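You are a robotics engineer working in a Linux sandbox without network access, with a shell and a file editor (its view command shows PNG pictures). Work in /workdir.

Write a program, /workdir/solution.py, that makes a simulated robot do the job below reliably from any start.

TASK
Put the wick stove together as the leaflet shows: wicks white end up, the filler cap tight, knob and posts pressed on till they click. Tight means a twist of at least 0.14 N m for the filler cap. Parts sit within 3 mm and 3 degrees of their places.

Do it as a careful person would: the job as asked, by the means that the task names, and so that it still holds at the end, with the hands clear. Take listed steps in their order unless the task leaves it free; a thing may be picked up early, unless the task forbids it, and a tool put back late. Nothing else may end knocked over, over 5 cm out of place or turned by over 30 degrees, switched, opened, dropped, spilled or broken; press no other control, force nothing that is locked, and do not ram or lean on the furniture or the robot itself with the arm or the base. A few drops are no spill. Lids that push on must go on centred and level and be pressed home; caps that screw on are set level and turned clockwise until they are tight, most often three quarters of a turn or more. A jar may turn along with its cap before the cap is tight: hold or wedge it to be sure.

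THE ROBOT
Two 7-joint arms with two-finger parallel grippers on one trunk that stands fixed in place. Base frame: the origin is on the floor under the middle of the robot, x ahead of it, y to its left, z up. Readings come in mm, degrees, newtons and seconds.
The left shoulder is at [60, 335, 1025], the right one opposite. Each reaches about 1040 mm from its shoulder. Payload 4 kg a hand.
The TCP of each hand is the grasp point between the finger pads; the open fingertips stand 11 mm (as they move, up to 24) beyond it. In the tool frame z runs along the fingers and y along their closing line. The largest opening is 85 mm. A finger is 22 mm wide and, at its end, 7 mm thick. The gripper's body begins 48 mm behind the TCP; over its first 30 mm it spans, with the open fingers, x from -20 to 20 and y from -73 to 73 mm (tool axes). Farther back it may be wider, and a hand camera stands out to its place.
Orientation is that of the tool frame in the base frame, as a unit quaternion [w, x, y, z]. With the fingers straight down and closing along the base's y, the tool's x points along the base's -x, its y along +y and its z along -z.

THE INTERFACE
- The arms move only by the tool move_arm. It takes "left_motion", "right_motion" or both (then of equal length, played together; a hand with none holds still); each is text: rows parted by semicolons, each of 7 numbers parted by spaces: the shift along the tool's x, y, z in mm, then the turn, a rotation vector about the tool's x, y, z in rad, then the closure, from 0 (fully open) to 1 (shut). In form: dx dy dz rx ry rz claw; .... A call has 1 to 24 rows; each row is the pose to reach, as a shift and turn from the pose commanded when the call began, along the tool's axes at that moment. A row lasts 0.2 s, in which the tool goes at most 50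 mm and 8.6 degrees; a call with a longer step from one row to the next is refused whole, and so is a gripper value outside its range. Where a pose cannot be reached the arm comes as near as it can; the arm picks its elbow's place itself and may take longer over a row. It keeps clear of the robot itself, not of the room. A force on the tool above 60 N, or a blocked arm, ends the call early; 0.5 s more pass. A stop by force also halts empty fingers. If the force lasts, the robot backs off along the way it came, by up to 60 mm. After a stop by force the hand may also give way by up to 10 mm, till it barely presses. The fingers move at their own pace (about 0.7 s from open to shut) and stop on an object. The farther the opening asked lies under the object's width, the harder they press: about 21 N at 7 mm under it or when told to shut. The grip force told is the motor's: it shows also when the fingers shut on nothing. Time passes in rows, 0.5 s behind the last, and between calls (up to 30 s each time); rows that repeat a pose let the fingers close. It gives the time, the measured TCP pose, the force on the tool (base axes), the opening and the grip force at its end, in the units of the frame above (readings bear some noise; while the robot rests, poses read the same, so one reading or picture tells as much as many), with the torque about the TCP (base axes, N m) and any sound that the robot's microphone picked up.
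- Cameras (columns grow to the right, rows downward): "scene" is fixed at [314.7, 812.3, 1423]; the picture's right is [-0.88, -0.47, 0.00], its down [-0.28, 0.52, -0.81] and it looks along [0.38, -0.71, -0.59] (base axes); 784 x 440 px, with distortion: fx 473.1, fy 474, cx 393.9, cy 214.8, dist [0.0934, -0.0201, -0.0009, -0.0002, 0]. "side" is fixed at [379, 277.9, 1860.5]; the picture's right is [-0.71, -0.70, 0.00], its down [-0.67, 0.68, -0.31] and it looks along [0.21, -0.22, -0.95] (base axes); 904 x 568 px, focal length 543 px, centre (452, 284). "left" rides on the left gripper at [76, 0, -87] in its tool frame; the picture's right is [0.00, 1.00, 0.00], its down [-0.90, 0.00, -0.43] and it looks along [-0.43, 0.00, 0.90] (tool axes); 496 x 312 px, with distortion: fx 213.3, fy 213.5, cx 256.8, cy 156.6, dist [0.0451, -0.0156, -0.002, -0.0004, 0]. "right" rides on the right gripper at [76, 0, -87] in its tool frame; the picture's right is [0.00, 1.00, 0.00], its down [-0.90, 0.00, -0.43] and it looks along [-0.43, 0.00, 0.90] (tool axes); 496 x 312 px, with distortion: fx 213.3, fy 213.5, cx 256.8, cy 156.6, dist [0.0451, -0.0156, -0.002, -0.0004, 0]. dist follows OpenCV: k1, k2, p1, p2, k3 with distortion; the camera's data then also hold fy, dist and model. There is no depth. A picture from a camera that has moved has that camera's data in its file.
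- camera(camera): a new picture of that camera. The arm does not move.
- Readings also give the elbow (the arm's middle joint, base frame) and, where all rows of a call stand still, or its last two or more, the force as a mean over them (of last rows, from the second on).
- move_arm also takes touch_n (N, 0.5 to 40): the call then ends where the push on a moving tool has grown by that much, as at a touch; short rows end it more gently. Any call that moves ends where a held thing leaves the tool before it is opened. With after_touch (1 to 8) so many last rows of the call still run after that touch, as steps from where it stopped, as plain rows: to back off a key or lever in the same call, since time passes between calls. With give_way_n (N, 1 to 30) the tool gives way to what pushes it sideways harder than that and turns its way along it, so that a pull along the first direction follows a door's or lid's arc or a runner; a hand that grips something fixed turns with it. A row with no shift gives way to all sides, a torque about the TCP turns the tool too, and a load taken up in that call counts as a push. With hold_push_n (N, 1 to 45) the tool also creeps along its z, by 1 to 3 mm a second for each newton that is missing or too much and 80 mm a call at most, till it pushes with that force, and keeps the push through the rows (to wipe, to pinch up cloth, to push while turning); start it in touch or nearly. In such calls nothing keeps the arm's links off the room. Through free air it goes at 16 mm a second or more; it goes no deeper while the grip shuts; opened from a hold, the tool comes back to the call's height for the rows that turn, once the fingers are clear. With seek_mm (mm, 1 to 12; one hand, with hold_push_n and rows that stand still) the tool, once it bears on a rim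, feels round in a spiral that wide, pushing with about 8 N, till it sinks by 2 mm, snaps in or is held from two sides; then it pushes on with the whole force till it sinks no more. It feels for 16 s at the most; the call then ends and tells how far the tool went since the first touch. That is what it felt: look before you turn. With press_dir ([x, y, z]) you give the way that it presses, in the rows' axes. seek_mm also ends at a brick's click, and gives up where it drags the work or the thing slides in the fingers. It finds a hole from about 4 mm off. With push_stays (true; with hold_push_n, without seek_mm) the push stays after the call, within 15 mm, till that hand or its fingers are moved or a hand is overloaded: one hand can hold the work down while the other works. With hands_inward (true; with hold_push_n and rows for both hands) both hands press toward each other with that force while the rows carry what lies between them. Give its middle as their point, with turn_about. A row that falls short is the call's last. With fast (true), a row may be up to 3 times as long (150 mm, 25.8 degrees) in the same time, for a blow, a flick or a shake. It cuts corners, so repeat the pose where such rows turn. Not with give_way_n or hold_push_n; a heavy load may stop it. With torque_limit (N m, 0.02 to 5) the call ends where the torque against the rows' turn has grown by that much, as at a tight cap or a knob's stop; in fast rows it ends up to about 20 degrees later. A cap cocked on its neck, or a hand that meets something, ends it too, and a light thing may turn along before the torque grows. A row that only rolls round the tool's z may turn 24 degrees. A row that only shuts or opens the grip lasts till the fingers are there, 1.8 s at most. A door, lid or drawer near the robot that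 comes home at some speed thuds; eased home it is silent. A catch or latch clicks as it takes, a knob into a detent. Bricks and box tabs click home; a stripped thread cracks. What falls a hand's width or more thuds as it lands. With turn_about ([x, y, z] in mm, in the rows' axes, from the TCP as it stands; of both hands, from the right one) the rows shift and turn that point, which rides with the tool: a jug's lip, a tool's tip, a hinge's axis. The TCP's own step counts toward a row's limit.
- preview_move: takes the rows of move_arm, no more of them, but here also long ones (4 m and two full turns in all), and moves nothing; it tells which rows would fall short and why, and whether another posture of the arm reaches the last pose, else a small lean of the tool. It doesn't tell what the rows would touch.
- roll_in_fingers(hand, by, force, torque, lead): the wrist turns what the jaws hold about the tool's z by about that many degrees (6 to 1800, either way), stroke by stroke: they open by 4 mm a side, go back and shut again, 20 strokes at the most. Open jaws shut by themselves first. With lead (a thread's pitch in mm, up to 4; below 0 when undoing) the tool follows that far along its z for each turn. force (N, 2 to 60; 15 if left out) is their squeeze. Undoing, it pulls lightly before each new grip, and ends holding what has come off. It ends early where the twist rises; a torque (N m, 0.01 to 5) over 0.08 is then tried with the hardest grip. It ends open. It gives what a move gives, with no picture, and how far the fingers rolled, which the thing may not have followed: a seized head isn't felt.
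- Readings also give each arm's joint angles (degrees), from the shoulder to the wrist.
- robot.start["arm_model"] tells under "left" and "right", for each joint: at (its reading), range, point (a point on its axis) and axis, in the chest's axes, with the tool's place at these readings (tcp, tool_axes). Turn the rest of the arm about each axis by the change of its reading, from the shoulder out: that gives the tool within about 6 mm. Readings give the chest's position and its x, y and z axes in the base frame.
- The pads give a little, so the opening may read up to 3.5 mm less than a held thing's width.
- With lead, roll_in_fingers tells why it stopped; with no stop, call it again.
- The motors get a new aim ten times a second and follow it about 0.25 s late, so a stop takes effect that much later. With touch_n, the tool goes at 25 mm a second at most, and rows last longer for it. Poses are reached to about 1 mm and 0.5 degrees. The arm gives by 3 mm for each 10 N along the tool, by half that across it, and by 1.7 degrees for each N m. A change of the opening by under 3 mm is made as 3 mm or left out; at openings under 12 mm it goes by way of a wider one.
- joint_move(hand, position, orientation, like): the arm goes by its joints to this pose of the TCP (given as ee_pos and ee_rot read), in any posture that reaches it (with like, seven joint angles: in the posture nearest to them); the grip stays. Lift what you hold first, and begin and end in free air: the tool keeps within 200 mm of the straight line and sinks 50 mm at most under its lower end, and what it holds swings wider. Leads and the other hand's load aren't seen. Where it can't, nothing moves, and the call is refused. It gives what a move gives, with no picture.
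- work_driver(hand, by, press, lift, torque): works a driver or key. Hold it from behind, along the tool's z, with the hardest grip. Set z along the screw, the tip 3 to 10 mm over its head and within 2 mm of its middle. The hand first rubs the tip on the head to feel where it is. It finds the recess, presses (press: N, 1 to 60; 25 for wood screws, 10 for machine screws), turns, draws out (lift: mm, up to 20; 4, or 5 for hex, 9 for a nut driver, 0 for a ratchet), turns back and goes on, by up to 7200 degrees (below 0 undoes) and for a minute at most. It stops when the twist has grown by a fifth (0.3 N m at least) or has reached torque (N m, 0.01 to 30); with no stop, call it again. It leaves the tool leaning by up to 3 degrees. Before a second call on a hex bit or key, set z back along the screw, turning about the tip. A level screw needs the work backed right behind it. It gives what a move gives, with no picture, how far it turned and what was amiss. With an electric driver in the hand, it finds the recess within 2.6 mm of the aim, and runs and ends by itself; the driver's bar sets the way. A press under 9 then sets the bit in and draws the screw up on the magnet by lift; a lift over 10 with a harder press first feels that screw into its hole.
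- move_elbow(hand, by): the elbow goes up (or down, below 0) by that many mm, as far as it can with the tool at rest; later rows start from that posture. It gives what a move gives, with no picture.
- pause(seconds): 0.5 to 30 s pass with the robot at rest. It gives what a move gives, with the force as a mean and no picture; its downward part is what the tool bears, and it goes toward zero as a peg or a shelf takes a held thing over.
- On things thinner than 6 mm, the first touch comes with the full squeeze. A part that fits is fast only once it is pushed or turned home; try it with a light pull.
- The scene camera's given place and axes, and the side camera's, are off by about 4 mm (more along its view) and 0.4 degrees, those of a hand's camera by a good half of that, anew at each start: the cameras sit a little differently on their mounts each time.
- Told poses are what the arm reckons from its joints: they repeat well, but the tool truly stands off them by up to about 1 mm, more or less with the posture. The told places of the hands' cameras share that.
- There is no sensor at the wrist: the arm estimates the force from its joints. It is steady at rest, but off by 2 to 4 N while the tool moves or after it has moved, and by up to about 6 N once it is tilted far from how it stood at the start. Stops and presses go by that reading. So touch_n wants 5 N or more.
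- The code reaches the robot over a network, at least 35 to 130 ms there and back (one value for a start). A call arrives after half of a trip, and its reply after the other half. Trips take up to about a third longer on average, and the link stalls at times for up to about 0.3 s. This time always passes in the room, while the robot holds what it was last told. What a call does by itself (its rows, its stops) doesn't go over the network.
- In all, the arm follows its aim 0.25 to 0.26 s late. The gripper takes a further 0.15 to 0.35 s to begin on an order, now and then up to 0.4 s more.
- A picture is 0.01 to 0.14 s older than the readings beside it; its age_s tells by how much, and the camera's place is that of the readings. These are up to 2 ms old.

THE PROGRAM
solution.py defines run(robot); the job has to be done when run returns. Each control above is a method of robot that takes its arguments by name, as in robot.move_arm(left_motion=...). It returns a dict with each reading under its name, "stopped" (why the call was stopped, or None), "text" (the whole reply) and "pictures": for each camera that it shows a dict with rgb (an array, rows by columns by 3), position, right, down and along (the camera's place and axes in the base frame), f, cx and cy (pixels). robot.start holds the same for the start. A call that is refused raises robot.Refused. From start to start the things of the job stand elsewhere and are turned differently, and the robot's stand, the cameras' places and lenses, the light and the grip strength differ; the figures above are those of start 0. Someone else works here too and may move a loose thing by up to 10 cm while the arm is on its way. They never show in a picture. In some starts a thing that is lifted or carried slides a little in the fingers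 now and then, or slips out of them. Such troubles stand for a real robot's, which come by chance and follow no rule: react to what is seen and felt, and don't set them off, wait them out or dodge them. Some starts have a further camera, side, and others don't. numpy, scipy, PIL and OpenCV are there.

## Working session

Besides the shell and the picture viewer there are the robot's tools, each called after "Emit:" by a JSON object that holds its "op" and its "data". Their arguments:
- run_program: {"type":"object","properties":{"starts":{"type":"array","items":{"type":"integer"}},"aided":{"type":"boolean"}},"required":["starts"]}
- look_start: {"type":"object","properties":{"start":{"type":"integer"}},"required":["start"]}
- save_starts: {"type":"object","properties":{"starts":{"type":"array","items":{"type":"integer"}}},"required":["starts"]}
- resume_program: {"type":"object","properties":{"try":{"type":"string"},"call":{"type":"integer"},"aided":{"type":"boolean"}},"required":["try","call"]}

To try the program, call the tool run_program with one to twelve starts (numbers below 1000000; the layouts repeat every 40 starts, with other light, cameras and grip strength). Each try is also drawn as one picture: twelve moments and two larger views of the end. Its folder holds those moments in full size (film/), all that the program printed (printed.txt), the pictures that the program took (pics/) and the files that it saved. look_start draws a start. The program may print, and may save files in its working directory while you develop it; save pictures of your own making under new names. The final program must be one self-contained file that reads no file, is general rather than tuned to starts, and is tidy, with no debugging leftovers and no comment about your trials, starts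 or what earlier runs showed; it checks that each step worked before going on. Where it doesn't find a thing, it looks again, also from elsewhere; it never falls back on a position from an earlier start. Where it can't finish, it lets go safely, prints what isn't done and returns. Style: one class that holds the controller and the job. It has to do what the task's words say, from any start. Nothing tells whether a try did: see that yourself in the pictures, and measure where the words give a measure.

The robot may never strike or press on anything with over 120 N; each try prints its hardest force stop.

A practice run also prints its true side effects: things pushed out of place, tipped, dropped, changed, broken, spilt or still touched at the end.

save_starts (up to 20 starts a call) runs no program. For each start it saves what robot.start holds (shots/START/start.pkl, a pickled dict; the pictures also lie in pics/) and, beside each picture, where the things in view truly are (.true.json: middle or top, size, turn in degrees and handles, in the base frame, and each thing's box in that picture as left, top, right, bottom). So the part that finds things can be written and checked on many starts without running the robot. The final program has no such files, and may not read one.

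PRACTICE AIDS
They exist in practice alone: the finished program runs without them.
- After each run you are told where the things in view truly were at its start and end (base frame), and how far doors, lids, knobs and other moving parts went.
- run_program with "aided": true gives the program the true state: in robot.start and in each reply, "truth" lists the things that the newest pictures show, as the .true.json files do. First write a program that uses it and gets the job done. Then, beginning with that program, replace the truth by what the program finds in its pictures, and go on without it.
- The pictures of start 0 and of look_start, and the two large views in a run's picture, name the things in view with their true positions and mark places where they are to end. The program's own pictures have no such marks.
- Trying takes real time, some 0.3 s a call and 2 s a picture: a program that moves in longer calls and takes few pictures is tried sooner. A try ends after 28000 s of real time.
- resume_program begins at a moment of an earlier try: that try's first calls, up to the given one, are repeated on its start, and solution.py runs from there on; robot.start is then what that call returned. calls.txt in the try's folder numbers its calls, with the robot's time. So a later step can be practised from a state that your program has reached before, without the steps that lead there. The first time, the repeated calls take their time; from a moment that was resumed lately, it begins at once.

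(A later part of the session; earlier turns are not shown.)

Emit:
{"op": "run_program", "data": {"starts": [46,47,54,57,58,61,78,50], "aided": true}}

```text
start 46: the program ran to its end; ended at 1426 s after 633 calls; force stops 0; side effects: none; picture: runs/026_start46/film.png
truly, at the start (base frame, mm): stove wick middle [484.0, 370.0, 774.0], turned -90.0 degrees; stove wick middle [484.0, 334.0, 774.0], turned -90.0 degrees; stove wick middle [484.0, 298.0, 774.0], turned -90.0 degrees; stove wick middle [484.0, 262.0, 774.0], turned -90.0 degrees; stove wick middle [524.0, 370.0, 774.0], turned -90.0 degrees; stove wick middle [524.0, 334.0, 774.0], turned -90.0 degrees; stove wick middle [524.0, 298.0, 774.0], turned -90.0 degrees; stove wick middle [524.0, 262.0, 774.0], turned -90.0 degrees; inner chimney middle [544.0, -113.0, 784.0], turned 0.0 degrees; outer chimney middle [819.0, -110.0, 784.0], turned 11.0 degrees; heat shield middle [701.0, -325.0, 794.0], turned -83.0 degrees; flame spreader middle [468.0, -283.0, 755.0], turned -155.0 degrees; pan support middle [693.0, 431.0, 752.0], turned -109.0 degrees; filler cap middle [439.0, 518.0, 744.0], turned -107.0 degrees; wick knob middle [628.0, -69.0, 750.0], turned -19.0 degrees; support post middle [604.0, -230.0, 824.0], turned -90.0 degrees
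truly, at the end (base frame, mm): stove wick middle [699.0, 66.0, 836.0], turned 136.0 degrees; stove wick middle [650.0, 45.0, 836.0], turned -166.0 degrees; stove wick middle [629.0, 94.0, 836.0], turned -112.0 degrees; stove wick middle [679.0, 115.0, 836.0], turned 155.0 degrees; stove wick middle [679.0, 45.0, 836.0], turned 153.0 degrees; stove wick middle [629.0, 65.0, 836.0], turned -124.0 degrees; stove wick middle [650.0, 115.0, 836.0], turned 10.0 degrees; stove wick middle [699.0, 94.0, 836.0], turned -137.0 degrees; inner chimney middle [664.0, 80.0, 891.0], turned -40.0 degrees; outer chimney middle [664.0, 79.0, 894.0], turned 85.0 degrees; heat shield middle [664.0, 80.0, 901.0], turned 0.0 degrees; flame spreader middle [664.0, 80.0, 940.0], turned -100.0 degrees; pan support middle [665.0, 81.0, 969.0], turned 150.0 degrees; filler cap middle [616.0, 163.0, 834.0], turned 57.0 degrees; wick knob middle [616.0, -3.0, 839.0], turned -17.0 degrees; support post middle [709.0, 158.0, 887.0], turned -81.0 degrees
The stove is put together.

start 47: the program ran to its end; ended at 1443 s after 644 calls; force stops 0; side effects: none; picture: runs/026_start47/film.png
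truly, at the start (base frame, mm): stove wick middle [534.0, 420.0, 774.0], turned -90.0 degrees; stove wick middle [534.0, 384.0, 774.0], turned -90.0 degrees; stove wick middle [534.0, 348.0, 774.0], turned -90.0 degrees; stove wick middle [534.0, 312.0, 774.0], turned -90.0 degrees; stove wick middle [574.0, 420.0, 774.0], turned -90.0 degrees; stove wick middle [574.0, 384.0, 774.0], turned -90.0 degrees; stove wick middle [574.0, 348.0, 774.0], turned -90.0 degrees; stove wick middle [574.0, 312.0, 774.0], turned -90.0 degrees; inner chimney middle [623.0, -91.0, 784.0], turned -18.0 degrees; outer chimney middle [784.0, -70.0, 787.0], turned -90.0 degrees; heat shield middle [752.0, -222.0, 794.0], turned 100.0 degrees; flame spreader middle [496.0, 62.0, 755.0], turned -116.0 degrees; pan support middle [765.0, 400.0, 752.0], turned 165.0 degrees; filler cap middle [583.0, 574.0, 744.0], turned 179.0 degrees; wick knob middle [614.0, -310.0, 745.0], turned -99.0 degrees; support post middle [654.0, -180.0, 824.0], turned -90.0 degrees
truly, at the end (base frame, mm): stove wick middle [750.0, 116.0, 836.0], turned -56.0 degrees; stove wick middle [701.0, 95.0, 836.0], turned -56.0 degrees; stove wick middle [679.0, 144.0, 836.0], turned -157.0 degrees; stove wick middle [729.0, 165.0, 836.0], turned -53.0 degrees; stove wick middle [729.0, 95.0, 836.0], turned -48.0 degrees; stove wick middle [680.0, 116.0, 836.0], turned -167.0 degrees; stove wick middle [700.0, 165.0, 836.0], turned 156.0 degrees; stove wick middle [750.0, 145.0, 836.0], turned -31.0 degrees; inner chimney middle [714.0, 130.0, 891.0], turned -1.0 degrees; outer chimney middle [715.0, 131.0, 894.0], turned -131.0 degrees; heat shield middle [715.0, 130.0, 901.0], turned 78.0 degrees; flame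 spreader middle [714.0, 129.0, 940.0], turned -165.0 degrees; pan support middle [715.0, 130.0, 969.0], turned 150.0 degrees; filler cap middle [666.0, 213.0, 834.0], turned 14.0 degrees; wick knob middle [667.0, 47.0, 839.0], turned 6.0 degrees; support post middle [759.0, 208.0, 887.0], turned -84.0 degrees
The stove is put together.

start 54: the program ran to its end; ended at 1388 s after 631 calls; force stops 0; side effects: none; picture: runs/026_start54/film.png
truly, at the start (base frame, mm): stove wick middle [434.0, 270.0, 774.0], turned -90.0 degrees; stove wick middle [434.0, 234.0, 774.0], turned -90.0 degrees; stove wick middle [434.0, 198.0, 774.0], turned -90.0 degrees; stove wick middle [434.0, 162.0, 774.0], turned -90.0 degrees; stove wick middle [474.0, 270.0, 774.0], turned -90.0 degrees; stove wick middle [474.0, 234.0, 774.0], turned -90.0 degrees; stove wick middle [474.0, 198.0, 774.0], turned -90.0 degrees; stove wick middle [474.0, 162.0, 774.0], turned -90.0 degrees; inner chimney middle [462.0, -223.0, 784.0], turned 85.0 degrees; outer chimney middle [649.0, -204.0, 787.0], turned -95.0 degrees; heat shield middle [656.0, -383.0, 794.0], turned 160.0 degrees; flame spreader middle [405.0, -387.0, 755.0], turned -17.0 degrees; pan support middle [647.0, 283.0, 752.0], turned -32.0 degrees; filler cap middle [403.0, 372.0, 750.0], turned -136.0 degrees; wick knob middle [377.0, -299.0, 744.0], turned 20.0 degrees; support post middle [554.0, -330.0, 824.0], turned -90.0 degrees
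truly, at the end (base frame, mm): stove wick middle [599.0, -55.0, 836.0], turned -173.0 degrees; stove wick middle [579.0, -6.0, 836.0], turned 166.0 degrees; stove wick middle [629.0, 15.0, 836.0], turned -144.0 degrees; stove wick middle [628.0, -55.0, 836.0], turned -58.0 degrees; stove wick middle [579.0, -34.0, 836.0], turned -108.0 degrees; stove wick middle [600.0, 15.0, 836.0], turned 129.0 degrees; stove wick middle [649.0, -5.0, 836.0], turned -171.0 degrees; inner chimney middle [614.0, -19.0, 891.0], turned 141.0 degrees; outer chimney middle [615.0, -20.0, 894.0], turned -124.0 degrees; heat shield middle [614.0, -19.0, 901.0], turned -84.0 degrees; flame spreader middle [613.0, -19.0, 940.0], turned 152.0 degrees; pan support middle [614.0, -19.0, 969.0], turned -90.0 degrees; filler cap middle [566.0, 63.0, 834.0], turned -166.0 degrees; support post middle [659.0, 58.0, 887.0], turned 9.0 degrees; support post middle [524.0, -20.0, 887.0], turned -35.0 degrees; support post middle [659.0, -98.0, 887.0], turned -81.0 degrees
The stove is put together.

start 57: the program ran to its end; ended at 2172 s after 875 calls; force stops 0; side effects: none; picture: runs/026_start57/film.png
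truly, at the start (base frame, mm): stove wick middle [384.0, 270.0, 774.0], turned -90.0 degrees; stove wick middle [384.0, 234.0, 774.0], turned -90.0 degrees; stove wick middle [384.0, 198.0, 774.0], turned -90.0 degrees; stove wick middle [384.0, 162.0, 774.0], turned -90.0 degrees; stove wick middle [424.0, 270.0, 774.0], turned -90.0 degrees; stove wick middle [424.0, 234.0, 774.0], turned -90.0 degrees; stove wick middle [424.0, 198.0, 774.0], turned -90.0 degrees; stove wick middle [424.0, 162.0, 774.0], turned -90.0 degrees; inner chimney middle [364.0, -162.0, 784.0], turned 154.0 degrees; outer chimney middle [552.0, -233.0, 787.0], turned 92.0 degrees; heat shield middle [619.0, -365.0, 794.0], turned -90.0 degrees; flame spreader middle [374.0, -359.0, 755.0], turned 134.0 degrees; pan support middle [618.0, 232.0, 752.0], turned -90.0 degrees; filler cap middle [451.0, 423.0, 744.0], turned -19.0 degrees; wick knob middle [328.0, -70.0, 745.0], turned 94.0 degrees; support post middle [504.0, -330.0, 824.0], turned -90.0 degrees
truly, at the end (base frame, mm): stove wick middle [529.0, -34.0, 836.0], turned -94.0 degrees; stove wick middle [599.0, -6.0, 836.0], turned -150.0 degrees; inner chimney middle [564.0, -21.0, 891.0], turned 110.0 degrees; outer chimney middle [563.0, -20.0, 894.0], turned 130.0 degrees; heat shield middle [564.0, -20.0, 901.0], turned -99.0 degrees; flame spreader middle [565.0, -21.0, 940.0], turned 130.0 degrees; pan support middle [618.0, 232.0, 752.0], turned -90.0 degrees; filler cap middle [516.0, 63.0, 834.0], turned -172.0 degrees; wick knob middle [516.0, -103.0, 839.0], turned 173.0 degrees; support post middle [504.0, -330.0, 824.0], turned -90.0 degrees; support post middle [504.0, -370.0, 824.0], turned -90.0 degrees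; support post middle [504.0, -410.0, 824.0], turned -90.0 degrees
post: it is no longer in its place.
post: it isn't where it seemed to be.
post: it isn't where it seemed to be.
post: it is no longer in its place.
post: it isn't where it seemed to be.
post: it isn't where it seemed to be.
post: it is no longer in its place.
post: it isn't where it seemed to be.
post: it isn't where it seemed to be.
Stopped: the post could not be fitted.
Not done: post, post, post, pan support.

start 58: the program ran to its end; ended at 1425 s after 655 calls; force stops 0; side effects: none; picture: runs/026_start58/film.png
truly, at the start (base frame, mm): stove wick middle [384.0, 270.0, 774.0], turned -90.0 degrees; stove wick middle [384.0, 234.0, 774.0], turned -90.0 degrees; stove wick middle [384.0, 198.0, 774.0], turned -90.0 degrees; stove wick middle [384.0, 162.0, 774.0], turned -90.0 degrees; stove wick middle [424.0, 270.0, 774.0], turned -90.0 degrees; stove wick middle [424.0, 234.0, 774.0], turned -90.0 degrees; stove wick middle [424.0, 198.0, 774.0], turned -90.0 degrees; stove wick middle [424.0, 162.0, 774.0], turned -90.0 degrees; inner chimney middle [379.0, -53.0, 784.0], turned 133.0 degrees; outer chimney middle [732.0, -217.0, 782.0], turned -108.0 degrees; heat shield middle [619.0, -365.0, 794.0], turned -90.0 degrees; flame spreader middle [397.0, -418.0, 755.0], turned 47.0 degrees; pan support middle [579.0, 255.0, 752.0], turned -90.0 degrees; filler cap middle [412.0, 408.0, 750.0], turned 92.0 degrees; wick knob middle [343.0, -239.0, 750.0], turned 101.0 degrees; support post middle [504.0, -330.0, 824.0], turned -90.0 degrees
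truly, at the end (base frame, mm): stove wick middle [599.0, -34.0, 836.0], turned -94.0 degrees; stove wick middle [550.0, -55.0, 836.0], turned -96.0 degrees; stove wick middle [529.0, -5.0, 836.0], turned 130.0 degrees; stove wick middle [579.0, 15.0, 836.0], turned -127.0 degrees; stove wick middle [579.0, -55.0, 836.0], turned -83.0 degrees; stove wick middle [529.0, -35.0, 836.0], turned 162.0 degrees; stove wick middle [550.0, 15.0, 836.0], turned 133.0 degrees; stove wick middle [599.0, -5.0, 836.0], turned 175.0 degrees; inner chimney middle [564.0, -20.0, 891.0], turned 76.0 degrees; outer chimney middle [565.0, -20.0, 894.0], turned -154.0 degrees; heat shield middle [564.0, -20.0, 901.0], turned -98.0 degrees; flame spreader middle [565.0, -21.0, 940.0], turned 28.0 degrees; pan support middle [564.0, -20.0, 969.0], turned -90.0 degrees; filler cap middle [516.0, 63.0, 834.0], turned -73.0 degrees; wick knob middle [516.0, -103.0, 839.0], turned 45.0 degrees; support post middle [609.0, 58.0, 887.0], turned 29.0 degrees
The stove is put together.

start 61: the program ran to its end; ended at 1423 s after 626 calls; force stops 0; side effects: none; picture: runs/026_start61/film.png
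truly, at the start (base frame, mm): stove wick middle [434.0, 320.0, 774.0], turned -90.0 degrees; stove wick middle [434.0, 284.0, 774.0], turned -90.0 degrees; stove wick middle [434.0, 248.0, 774.0], turned -90.0 degrees; stove wick middle [434.0, 212.0, 774.0], turned -90.0 degrees; stove wick middle [474.0, 320.0, 774.0], turned -90.0 degrees; stove wick middle [474.0, 284.0, 774.0], turned -90.0 degrees; stove wick middle [474.0, 248.0, 774.0], turned -90.0 degrees; stove wick middle [474.0, 212.0, 774.0], turned -90.0 degrees; inner chimney middle [430.0, 42.0, 784.0], turned 155.0 degrees; outer chimney middle [700.0, -173.0, 787.0], turned -177.0 degrees; heat shield middle [657.0, -421.0, 792.0], turned -7.0 degrees; flame spreader middle [522.0, -164.0, 755.0], turned 53.0 degrees; pan support middle [646.0, 365.0, 752.0], turned 25.0 degrees; filler cap middle [431.0, 440.0, 750.0], turned -128.0 degrees; wick knob middle [442.0, -166.0, 750.0], turned -86.0 degrees; support post middle [554.0, -280.0, 824.0], turned -90.0 degrees
truly, at the end (base frame, mm): stove wick middle [649.0, 16.0, 836.0], turned 63.0 degrees; stove wick middle [600.0, -5.0, 836.0], turned -139.0 degrees; stove wick middle [579.0, 45.0, 836.0], turned 108.0 degrees; stove wick middle [628.0, 65.0, 836.0], turned -119.0 degrees; stove wick middle [629.0, -5.0, 836.0], turned 128.0 degrees; stove wick middle [579.0, 16.0, 836.0], turned -130.0 degrees; stove wick middle [600.0, 65.0, 836.0], turned -171.0 degrees; stove wick middle [649.0, 44.0, 836.0], turned -125.0 degrees; inner chimney middle [615.0, 31.0, 891.0], turned 88.0 degrees; outer chimney middle [614.0, 30.0, 894.0], turned -140.0 degrees; heat shield middle [614.0, 31.0, 901.0], turned 99.0 degrees; flame spreader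 middle [615.0, 31.0, 940.0], turned 64.0 degrees; pan support middle [615.0, 30.0, 969.0], turned 30.0 degrees; filler cap middle [566.0, 113.0, 834.0], turned -178.0 degrees; wick knob middle [566.0, -53.0, 839.0], turned -100.0 degrees; support post middle [659.0, 108.0, 887.0], turned 4.0 degrees
The stove is put together.

start 78: the program ran to its end; ended at 1487 s after 664 calls; force stops 0; side effects: none; picture: runs/026_start78/film.png
truly, at the start (base frame, mm): stove wick middle [434.0, 420.0, 774.0], turned -90.0 degrees; stove wick middle [434.0, 384.0, 774.0], turned -90.0 degrees; stove wick middle [434.0, 348.0, 774.0], turned -90.0 degrees; stove wick middle [434.0, 312.0, 774.0], turned -90.0 degrees; stove wick middle [474.0, 420.0, 774.0], turned -90.0 degrees; stove wick middle [474.0, 384.0, 774.0], turned -90.0 degrees; stove wick middle [474.0, 348.0, 774.0], turned -90.0 degrees; stove wick middle [474.0, 312.0, 774.0], turned -90.0 degrees; inner chimney middle [533.0, -126.0, 784.0], turned -74.0 degrees; outer chimney middle [686.0, -54.0, 787.0], turned -94.0 degrees; heat shield middle [669.0, -215.0, 794.0], turned -90.0 degrees; flame spreader middle [424.0, -257.0, 755.0], turned -155.0 degrees; pan support middle [682.0, 391.0, 752.0], turned -172.0 degrees; filler cap middle [370.0, 590.0, 738.0], turned -104.0 degrees; wick knob middle [521.0, -45.0, 750.0], turned 169.0 degrees; support post middle [554.0, -180.0, 824.0], turned -90.0 degrees
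truly, at the end (base frame, mm): stove wick middle [649.0, 115.0, 836.0], turned -53.0 degrees; stove wick middle [600.0, 95.0, 836.0], turned -123.0 degrees; stove wick middle [579.0, 144.0, 836.0], turned -21.0 degrees; stove wick middle [629.0, 165.0, 836.0], turned -39.0 degrees; stove wick middle [629.0, 94.0, 836.0], turned -162.0 degrees; stove wick middle [579.0, 116.0, 836.0], turned -134.0 degrees; stove wick middle [600.0, 165.0, 836.0], turned -161.0 degrees; stove wick middle [649.0, 144.0, 836.0], turned -100.0 degrees; inner chimney middle [615.0, 130.0, 891.0], turned -63.0 degrees; outer chimney middle [614.0, 130.0, 894.0], turned -126.0 degrees; heat shield middle [615.0, 130.0, 901.0], turned -131.0 degrees; flame spreader middle [615.0, 130.0, 940.0], turned -134.0 degrees; pan support middle [614.0, 130.0, 969.0], turned 150.0 degrees; filler cap middle [566.0, 213.0, 834.0], turned 48.0 degrees; wick knob middle [566.0, 47.0, 839.0], turned 141.0 degrees; support post middle [659.0, 208.0, 887.0], turned -131.0 degrees
wick: it can't be seen on its seat.
The stove is put together.

start 50: the program ran to its end; ended at 1440 s after 629 calls; force stops 0; side effects: none; picture: runs/026_start50/film.png
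truly, at the start (base frame, mm): stove wick middle [384.0, 270.0, 774.0], turned -90.0 degrees; stove wick middle [384.0, 234.0, 774.0], turned -90.0 degrees; stove wick middle [384.0, 198.0, 774.0], turned -90.0 degrees; stove wick middle [384.0, 162.0, 774.0], turned -90.0 degrees; stove wick middle [424.0, 270.0, 774.0], turned -90.0 degrees; stove wick middle [424.0, 234.0, 774.0], turned -90.0 degrees; stove wick middle [424.0, 198.0, 774.0], turned -90.0 degrees; stove wick middle [424.0, 162.0, 774.0], turned -90.0 degrees; inner chimney middle [450.0, -434.0, 784.0], turned 175.0 degrees; outer chimney middle [657.0, -214.0, 787.0], turned -1.0 degrees; heat shield middle [595.0, -422.0, 794.0], turned 98.0 degrees; flame spreader middle [431.0, -292.0, 755.0], turned -54.0 degrees; pan support middle [615.0, 261.0, 752.0], turned -16.0 degrees; filler cap middle [443.0, 391.0, 750.0], turned 43.0 degrees; wick knob middle [558.0, -224.0, 750.0], turned -92.0 degrees; support post middle [504.0, -330.0, 824.0], turned -90.0 degrees
truly, at the end (base frame, mm): stove wick middle [600.0, -35.0, 836.0], turned -69.0 degrees; stove wick middle [550.0, -55.0, 836.0], turned -96.0 degrees; stove wick middle [529.0, -5.0, 836.0], turned -5.0 degrees; stove wick middle [579.0, 15.0, 836.0], turned -108.0 degrees; stove wick middle [579.0, -55.0, 836.0], turned -95.0 degrees; stove wick middle [529.0, -34.0, 836.0], turned -174.0 degrees; stove wick middle [550.0, 15.0, 836.0], turned 127.0 degrees; stove wick middle [599.0, -5.0, 836.0], turned -162.0 degrees; inner chimney middle [565.0, -20.0, 891.0], turned -173.0 degrees; outer chimney middle [565.0, -19.0, 894.0], turned 88.0 degrees; heat shield middle [565.0, -20.0, 901.0], turned -109.0 degrees; flame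 spreader middle [565.0, -20.0, 940.0], turned 6.0 degrees; pan support middle [565.0, -19.0, 969.0], turned 30.0 degrees; filler cap middle [516.0, 63.0, 834.0], turned -16.0 degrees; wick knob middle [516.0, -103.0, 839.0], turned -30.0 degrees; support post middle [609.0, 58.0, 887.0], turned 18.0 degrees
post: it is no longer in its place.
The stove is put together.
```

```bash
cd /workdir && ls && wc -l src/* && cat runs/026_start57/log.txt | tail -80
```

```text
base.py
base2.py
both.sh
build.sh
cal0.pkl
cal10.pkl
cal17.pkl
collect.py
dev.py
ed.py
geo.py
h_dev.py
ims.py
lib.py
m1.py
m2.py
m3.py
m4.py
m5.py
m6.py
m7.py
m8.py
meas.py
mont.py
pics
runs
rv.py
shots
solution.py
src
start0
stove17.pkl
t1.py
t2.py
t3.py
v
w1.py
w10.py
w11.py
w12.py
w13.py
w14.py
w15.py
w16.py
w17.py
w18.py
w19.py
w2.py
w3.py
w4.py
w5.py
w6.py
w7.py
w8.py
w9.py
x1.py
x2.py
x3.py
x4.py
x5.py
x6.py
x7.py
y1.py
y2.py
y3.py
y4.py
z1.py
z10.py
z11.py
z12.py
z13.py
z14.py
z2.py
z3.py
z4.py
z5.py
z6.py
z7.py
z8.py
z9.py
  160 src/a_geo.py
  158 src/b_models.py
   55 src/c_robot.py
  144 src/d_views.py
  305 src/e_search.py
  232 src/f_plan.py
  616 src/g_job.py
 1670 total
319/69  pick ev0.46 moved[ 0.2  0.1 -0.1] w8.2 f28.3 err[ 0.3  0.4 -0.3] T0/0
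324/70    sight hold[-0.1 -0.  -0.1]r[0. 0. 0.] err[ 0.8  0.6 -0.4] T0/0
327/71   register [-0.2 -1.3  0.5]r[ 0.1  0.1 -0.1] err[ 0.6  0.3 -0.6] T0/0
330/71    tap False z72.0 F[-0.4, 1.4, 1.4]
333/72  confirm ev0.32 misfit0.15 err[ 0.7  1.7 -0.4] T0/0
337/74  inspect {'ev': 0.5, 's': 0.34}
337/74  plan_fitting wick right c1.6 w7.6/23.6 pitch15 at[-3.8  1.  69.6] drop10
343/75  pick ev0.43 moved[ 0.2 -0.5  0. ] w8.2 f29.2 err[ 0.4 -0.  -0.2] T0/0
348/76    sight hold[-0.5 -0.1 -0.1]r[ 0.1 -0.6  0. ] err[ 0.2  0.  -0.4] T0/1
351/77   register [ 0.  -1.2  0.2]r[0.1 0.  0.1] err[0.3 0.6 0. ] T0/1
354/77    tap False z72.0 F[0.7, 0.5, 2.5]
357/78  confirm ev0.25 misfit0.11 err[ 0.8  1.2 -0.2] T0/0
361/80  inspect {'ev': 0.36, 's': 0.34}
361/80  plan_fitting wick right c1.7 w7.6/23.6 pitch15 at[-5.1  0.  74. ] drop10 cpu6
367/81  pick ev0.47 moved[ 0.4 -0.3 -0.1] w8.2 f28.9 err[ 0.4  0.4 -0.3] T1/0
372/82    sight hold[ 0.1 -0.   0.2]r[0. 0. 0.] err[1.1 0.9 0.2] T0/0
375/83   register [-0.3 -1.   0.3]r[ 0.1 -0.   0. ] err[ 0.3  0.8 -0.5] T0/0
378/83    tap False z71.4 F[0.2, 0.3, 3.7]
381/84  confirm ev0.33 misfit0.07 err[ 1.   1.7 -0.3] T0/0
385/86  inspect {'ev': 0.28, 's': 0.34}
389/88  locate inner chimney [-200.2 -142.6   42.6] T0 {'ev': 0.28, 's': 0.37} err[0.6 0.9 0.3] T0/0
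389/88  plan_fitting inner chimney right c0.5 w58/74 pitch15 at[-1.1 -1.1 76. ] drop0
395/89  pick ev0.31 moved[ 0.   0.6 -0.4] w58.1 f28.6 err[ 0.4  1.2 -0.1] T0/0
399/90    sight hold[-0.3  0.   1.2]r[-0.   0.3  0. ] err[ 0.4  1.4 -2. ] T0/0
402/91   register [-0.  -0.8 -0.1]r[ 0.  -0.1  0.3] err[ 1.   1.7 -1.4] T0/0
404/91    tap True z105.7 F[0.7, 2.3, 3.0]
407/92  confirm ev0.35 misfit0.53 err[ 0.7  2.7 -1.6] T0/0
412/94  inspect {'ev': 0.35, 's': 0.43} misfit0.43 err[ 1.2  1.5 -1.9] T1/0
419/96  locate flame spreader [-190.7 -340.3   13.6] T1 {'ev': 0.35, 's': 0.44} err[0.1 0.2 0.2] T1/0
419/96  plan_fitting flame spreader right c1.1 w12/28 pitch15 at[ 0.  -5.2 38. ] drop0
426/97  pick ev0.25 moved[ 0.1 -0.  -0.9] w14.0 f28.6 err[ 0.1  0.3 -0.7] T1/0
430/98    sight hold[-0.5  0.  -0.3]r[-0.1 -1.   0. ] err[ 0.1  1.6 -1.1] T1/2
433/99   register [ 0.1 -0.9 -0. ]r[ 0.1 -0.1  0.2] err[ 0.4  1.3 -0.2] T0/2
435/99    tap True z184.8 F[-0.9, 2.4, 2.5]
438/100  confirm ev0.24 misfit0.41 err[ 1.1  1.9 -0.6] T0/0
442/102  inspect {'ev': 0.24, 's': 0.35} misfit0.36 err[ 0.8  0.9 -0.8] T0/0
446/104  locate outer chimney [ -11.6 -213.7   46. ] T1 {'ev': 0.24, 's': 0.34} err[1.1 1.  0.7] T1/0
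446/104  plan_fitting outer chimney right c1.4 w2/18 pitch0 at[  0.   48.2 100. ] drop0
451/105  pick ev0.25 moved[-0.6 -0.8 -1.4] w2.7 f24.4 err[ 0.6  0.5 -0.6] T1/0
455/106    sight hold[-1.2 -1.7  4. ]r[1.  0.  0.4] err[ 0.3 -0.2 -0.9] T1/1
459/107    sight hold[0.2 0.3 0.6]r[-0.2  0.2  0.1] err[ 0.4  0.3 -1.6] T0/1
459/107   register [-0.9 -1.   0.4]r[0.1 0.1 0. ] err[ 0.4  0.3 -1.6] T0/1
461/107    tap True z105.7 F[-0.8, 0.2, 0.9]
464/108  confirm ev0.31 misfit0.38 err[ 1.2  1.6 -1.4] T0/0
468/110  inspect {'ev': 0.31, 's': 0.48} misfit0.77 err[ 0.3  1.1 -3.5] T0/0
472/112  locate heat shield [  54.9 -346.3   53.2] T1 {'ev': 0.31, 's': 0.38} err[0.6 0.4 0.9] T1/0
472/112  plan_fitting heat shield right c1.0 w2/18 pitch0 at[-63.4   0.  116. ] drop0
477/113  pick ev0.28 moved[ 0.1 -0.3 -2.1] w2.7 f24.4 err[ 0.7 -0.1 -1.2] T1/0
481/114    sight hold[-1.   1.6  0.2]r[-0.8 -0.3 -0.2] err[ 1.4  0.7 -1.4] T1/1
485/115    sight hold[-0.1  1.1 -0.3]r[-0.7  0.3 -0.2] err[ 0.5  1.  -1.4] T1/0
485/115   register [ 0.  -0.5  0.1]r[-0.1 -0.   0. ] err[ 0.5  1.  -1.4] T1/0
487/115    tap True z106.4 F[-1.3, 1.7, 3.1]
490/116  confirm ev0.23 misfit0.37 err[ 0.6  0.4 -0.5] T1/0
494/118  inspect {'ev': 0.23, 's': 0.43} misfit0.63 err[ 0.6  0.8 -1.8] T2/0
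501/120 TROUBLE locate it isn't where it seemed to be {'ev': 0.23, 's': 0.14}
528/130 TROUBLE locate it isn't where it seemed to be {'ev': 0.23, 's': 0.07}
555/140 TROUBLE locate it isn't where it seemed to be {'ev': 0.23, 's': 0.14}
585/150 TROUBLE locate it isn't where it seemed to be {'ev': 0.23, 's': 0.08}
613/160 TROUBLE locate it isn't where it seemed to be {'ev': 0.23, 's': 0.08}
639/170 TROUBLE locate it isn't where it seemed to be {'ev': 0.23, 's': 0.12}
666/180 locate post rack [149.9 369.2  84.1] T0 {'ev': 0.23, 's': 0.14}  cpu27
684/188  plan_fitting post left c1.0 w12/28 pitch15 at[ -2.3   1.3 147.8] drop0
688/189 TROUBLE bring>pick it is no longer in its place {'ev': 0.03, 's': 0.14}
696/191   find_in_holes False {'ev': 0.08, 's': 0.14}
719/201 TROUBLE bring>locate it isn't where it seemed to be {'ev': 0.08, 's': 0.06}
719/201   find_in_holes False {'ev': 0.08, 's': 0.06}
744/211 TROUBLE bring>locate it isn't where it seemed to be {'ev': 0.08, 's': 0.05}
744/211  plan_fitting post left c1.0 w12/28 pitch15 at[ -2.3   1.3 147.8] drop0
749/212 TROUBLE bring>pick it is no longer in its place {'ev': 0.04, 's': 0.05}
757/214   find_in_holes False {'ev': 0.09, 's': 0.05}
780/224 TROUBLE bring>locate it isn't where it seemed to be {'ev': 0.09, 's': 0.06}
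780/224   find_in_holes False {'ev': 0.09, 's': 0.06}
804/234 TROUBLE bring>locate it isn't where it seemed to be {'ev': 0.09, 's': 0.04}
804/234  plan_fitting post left c1.0 w12/28 pitch15 at[  0.    2.6 147.8] drop0
809/235 TROUBLE bring>pick it is no longer in its place {'ev': 0.03, 's': 0.04}
817/237   find_in_holes False {'ev': 0.07, 's': 0.04}
843/247 TROUBLE bring>locate it isn't where it seemed to be {'ev': 0.07, 's': 0.06}
843/247   find_in_holes False {'ev': 0.07, 's': 0.06}
872/257 TROUBLE bring>locate it isn't where it seemed to be {'ev': 0.07, 's': 0.09}
875/257 END t2172.4 real1987 cpu766 mem379
```

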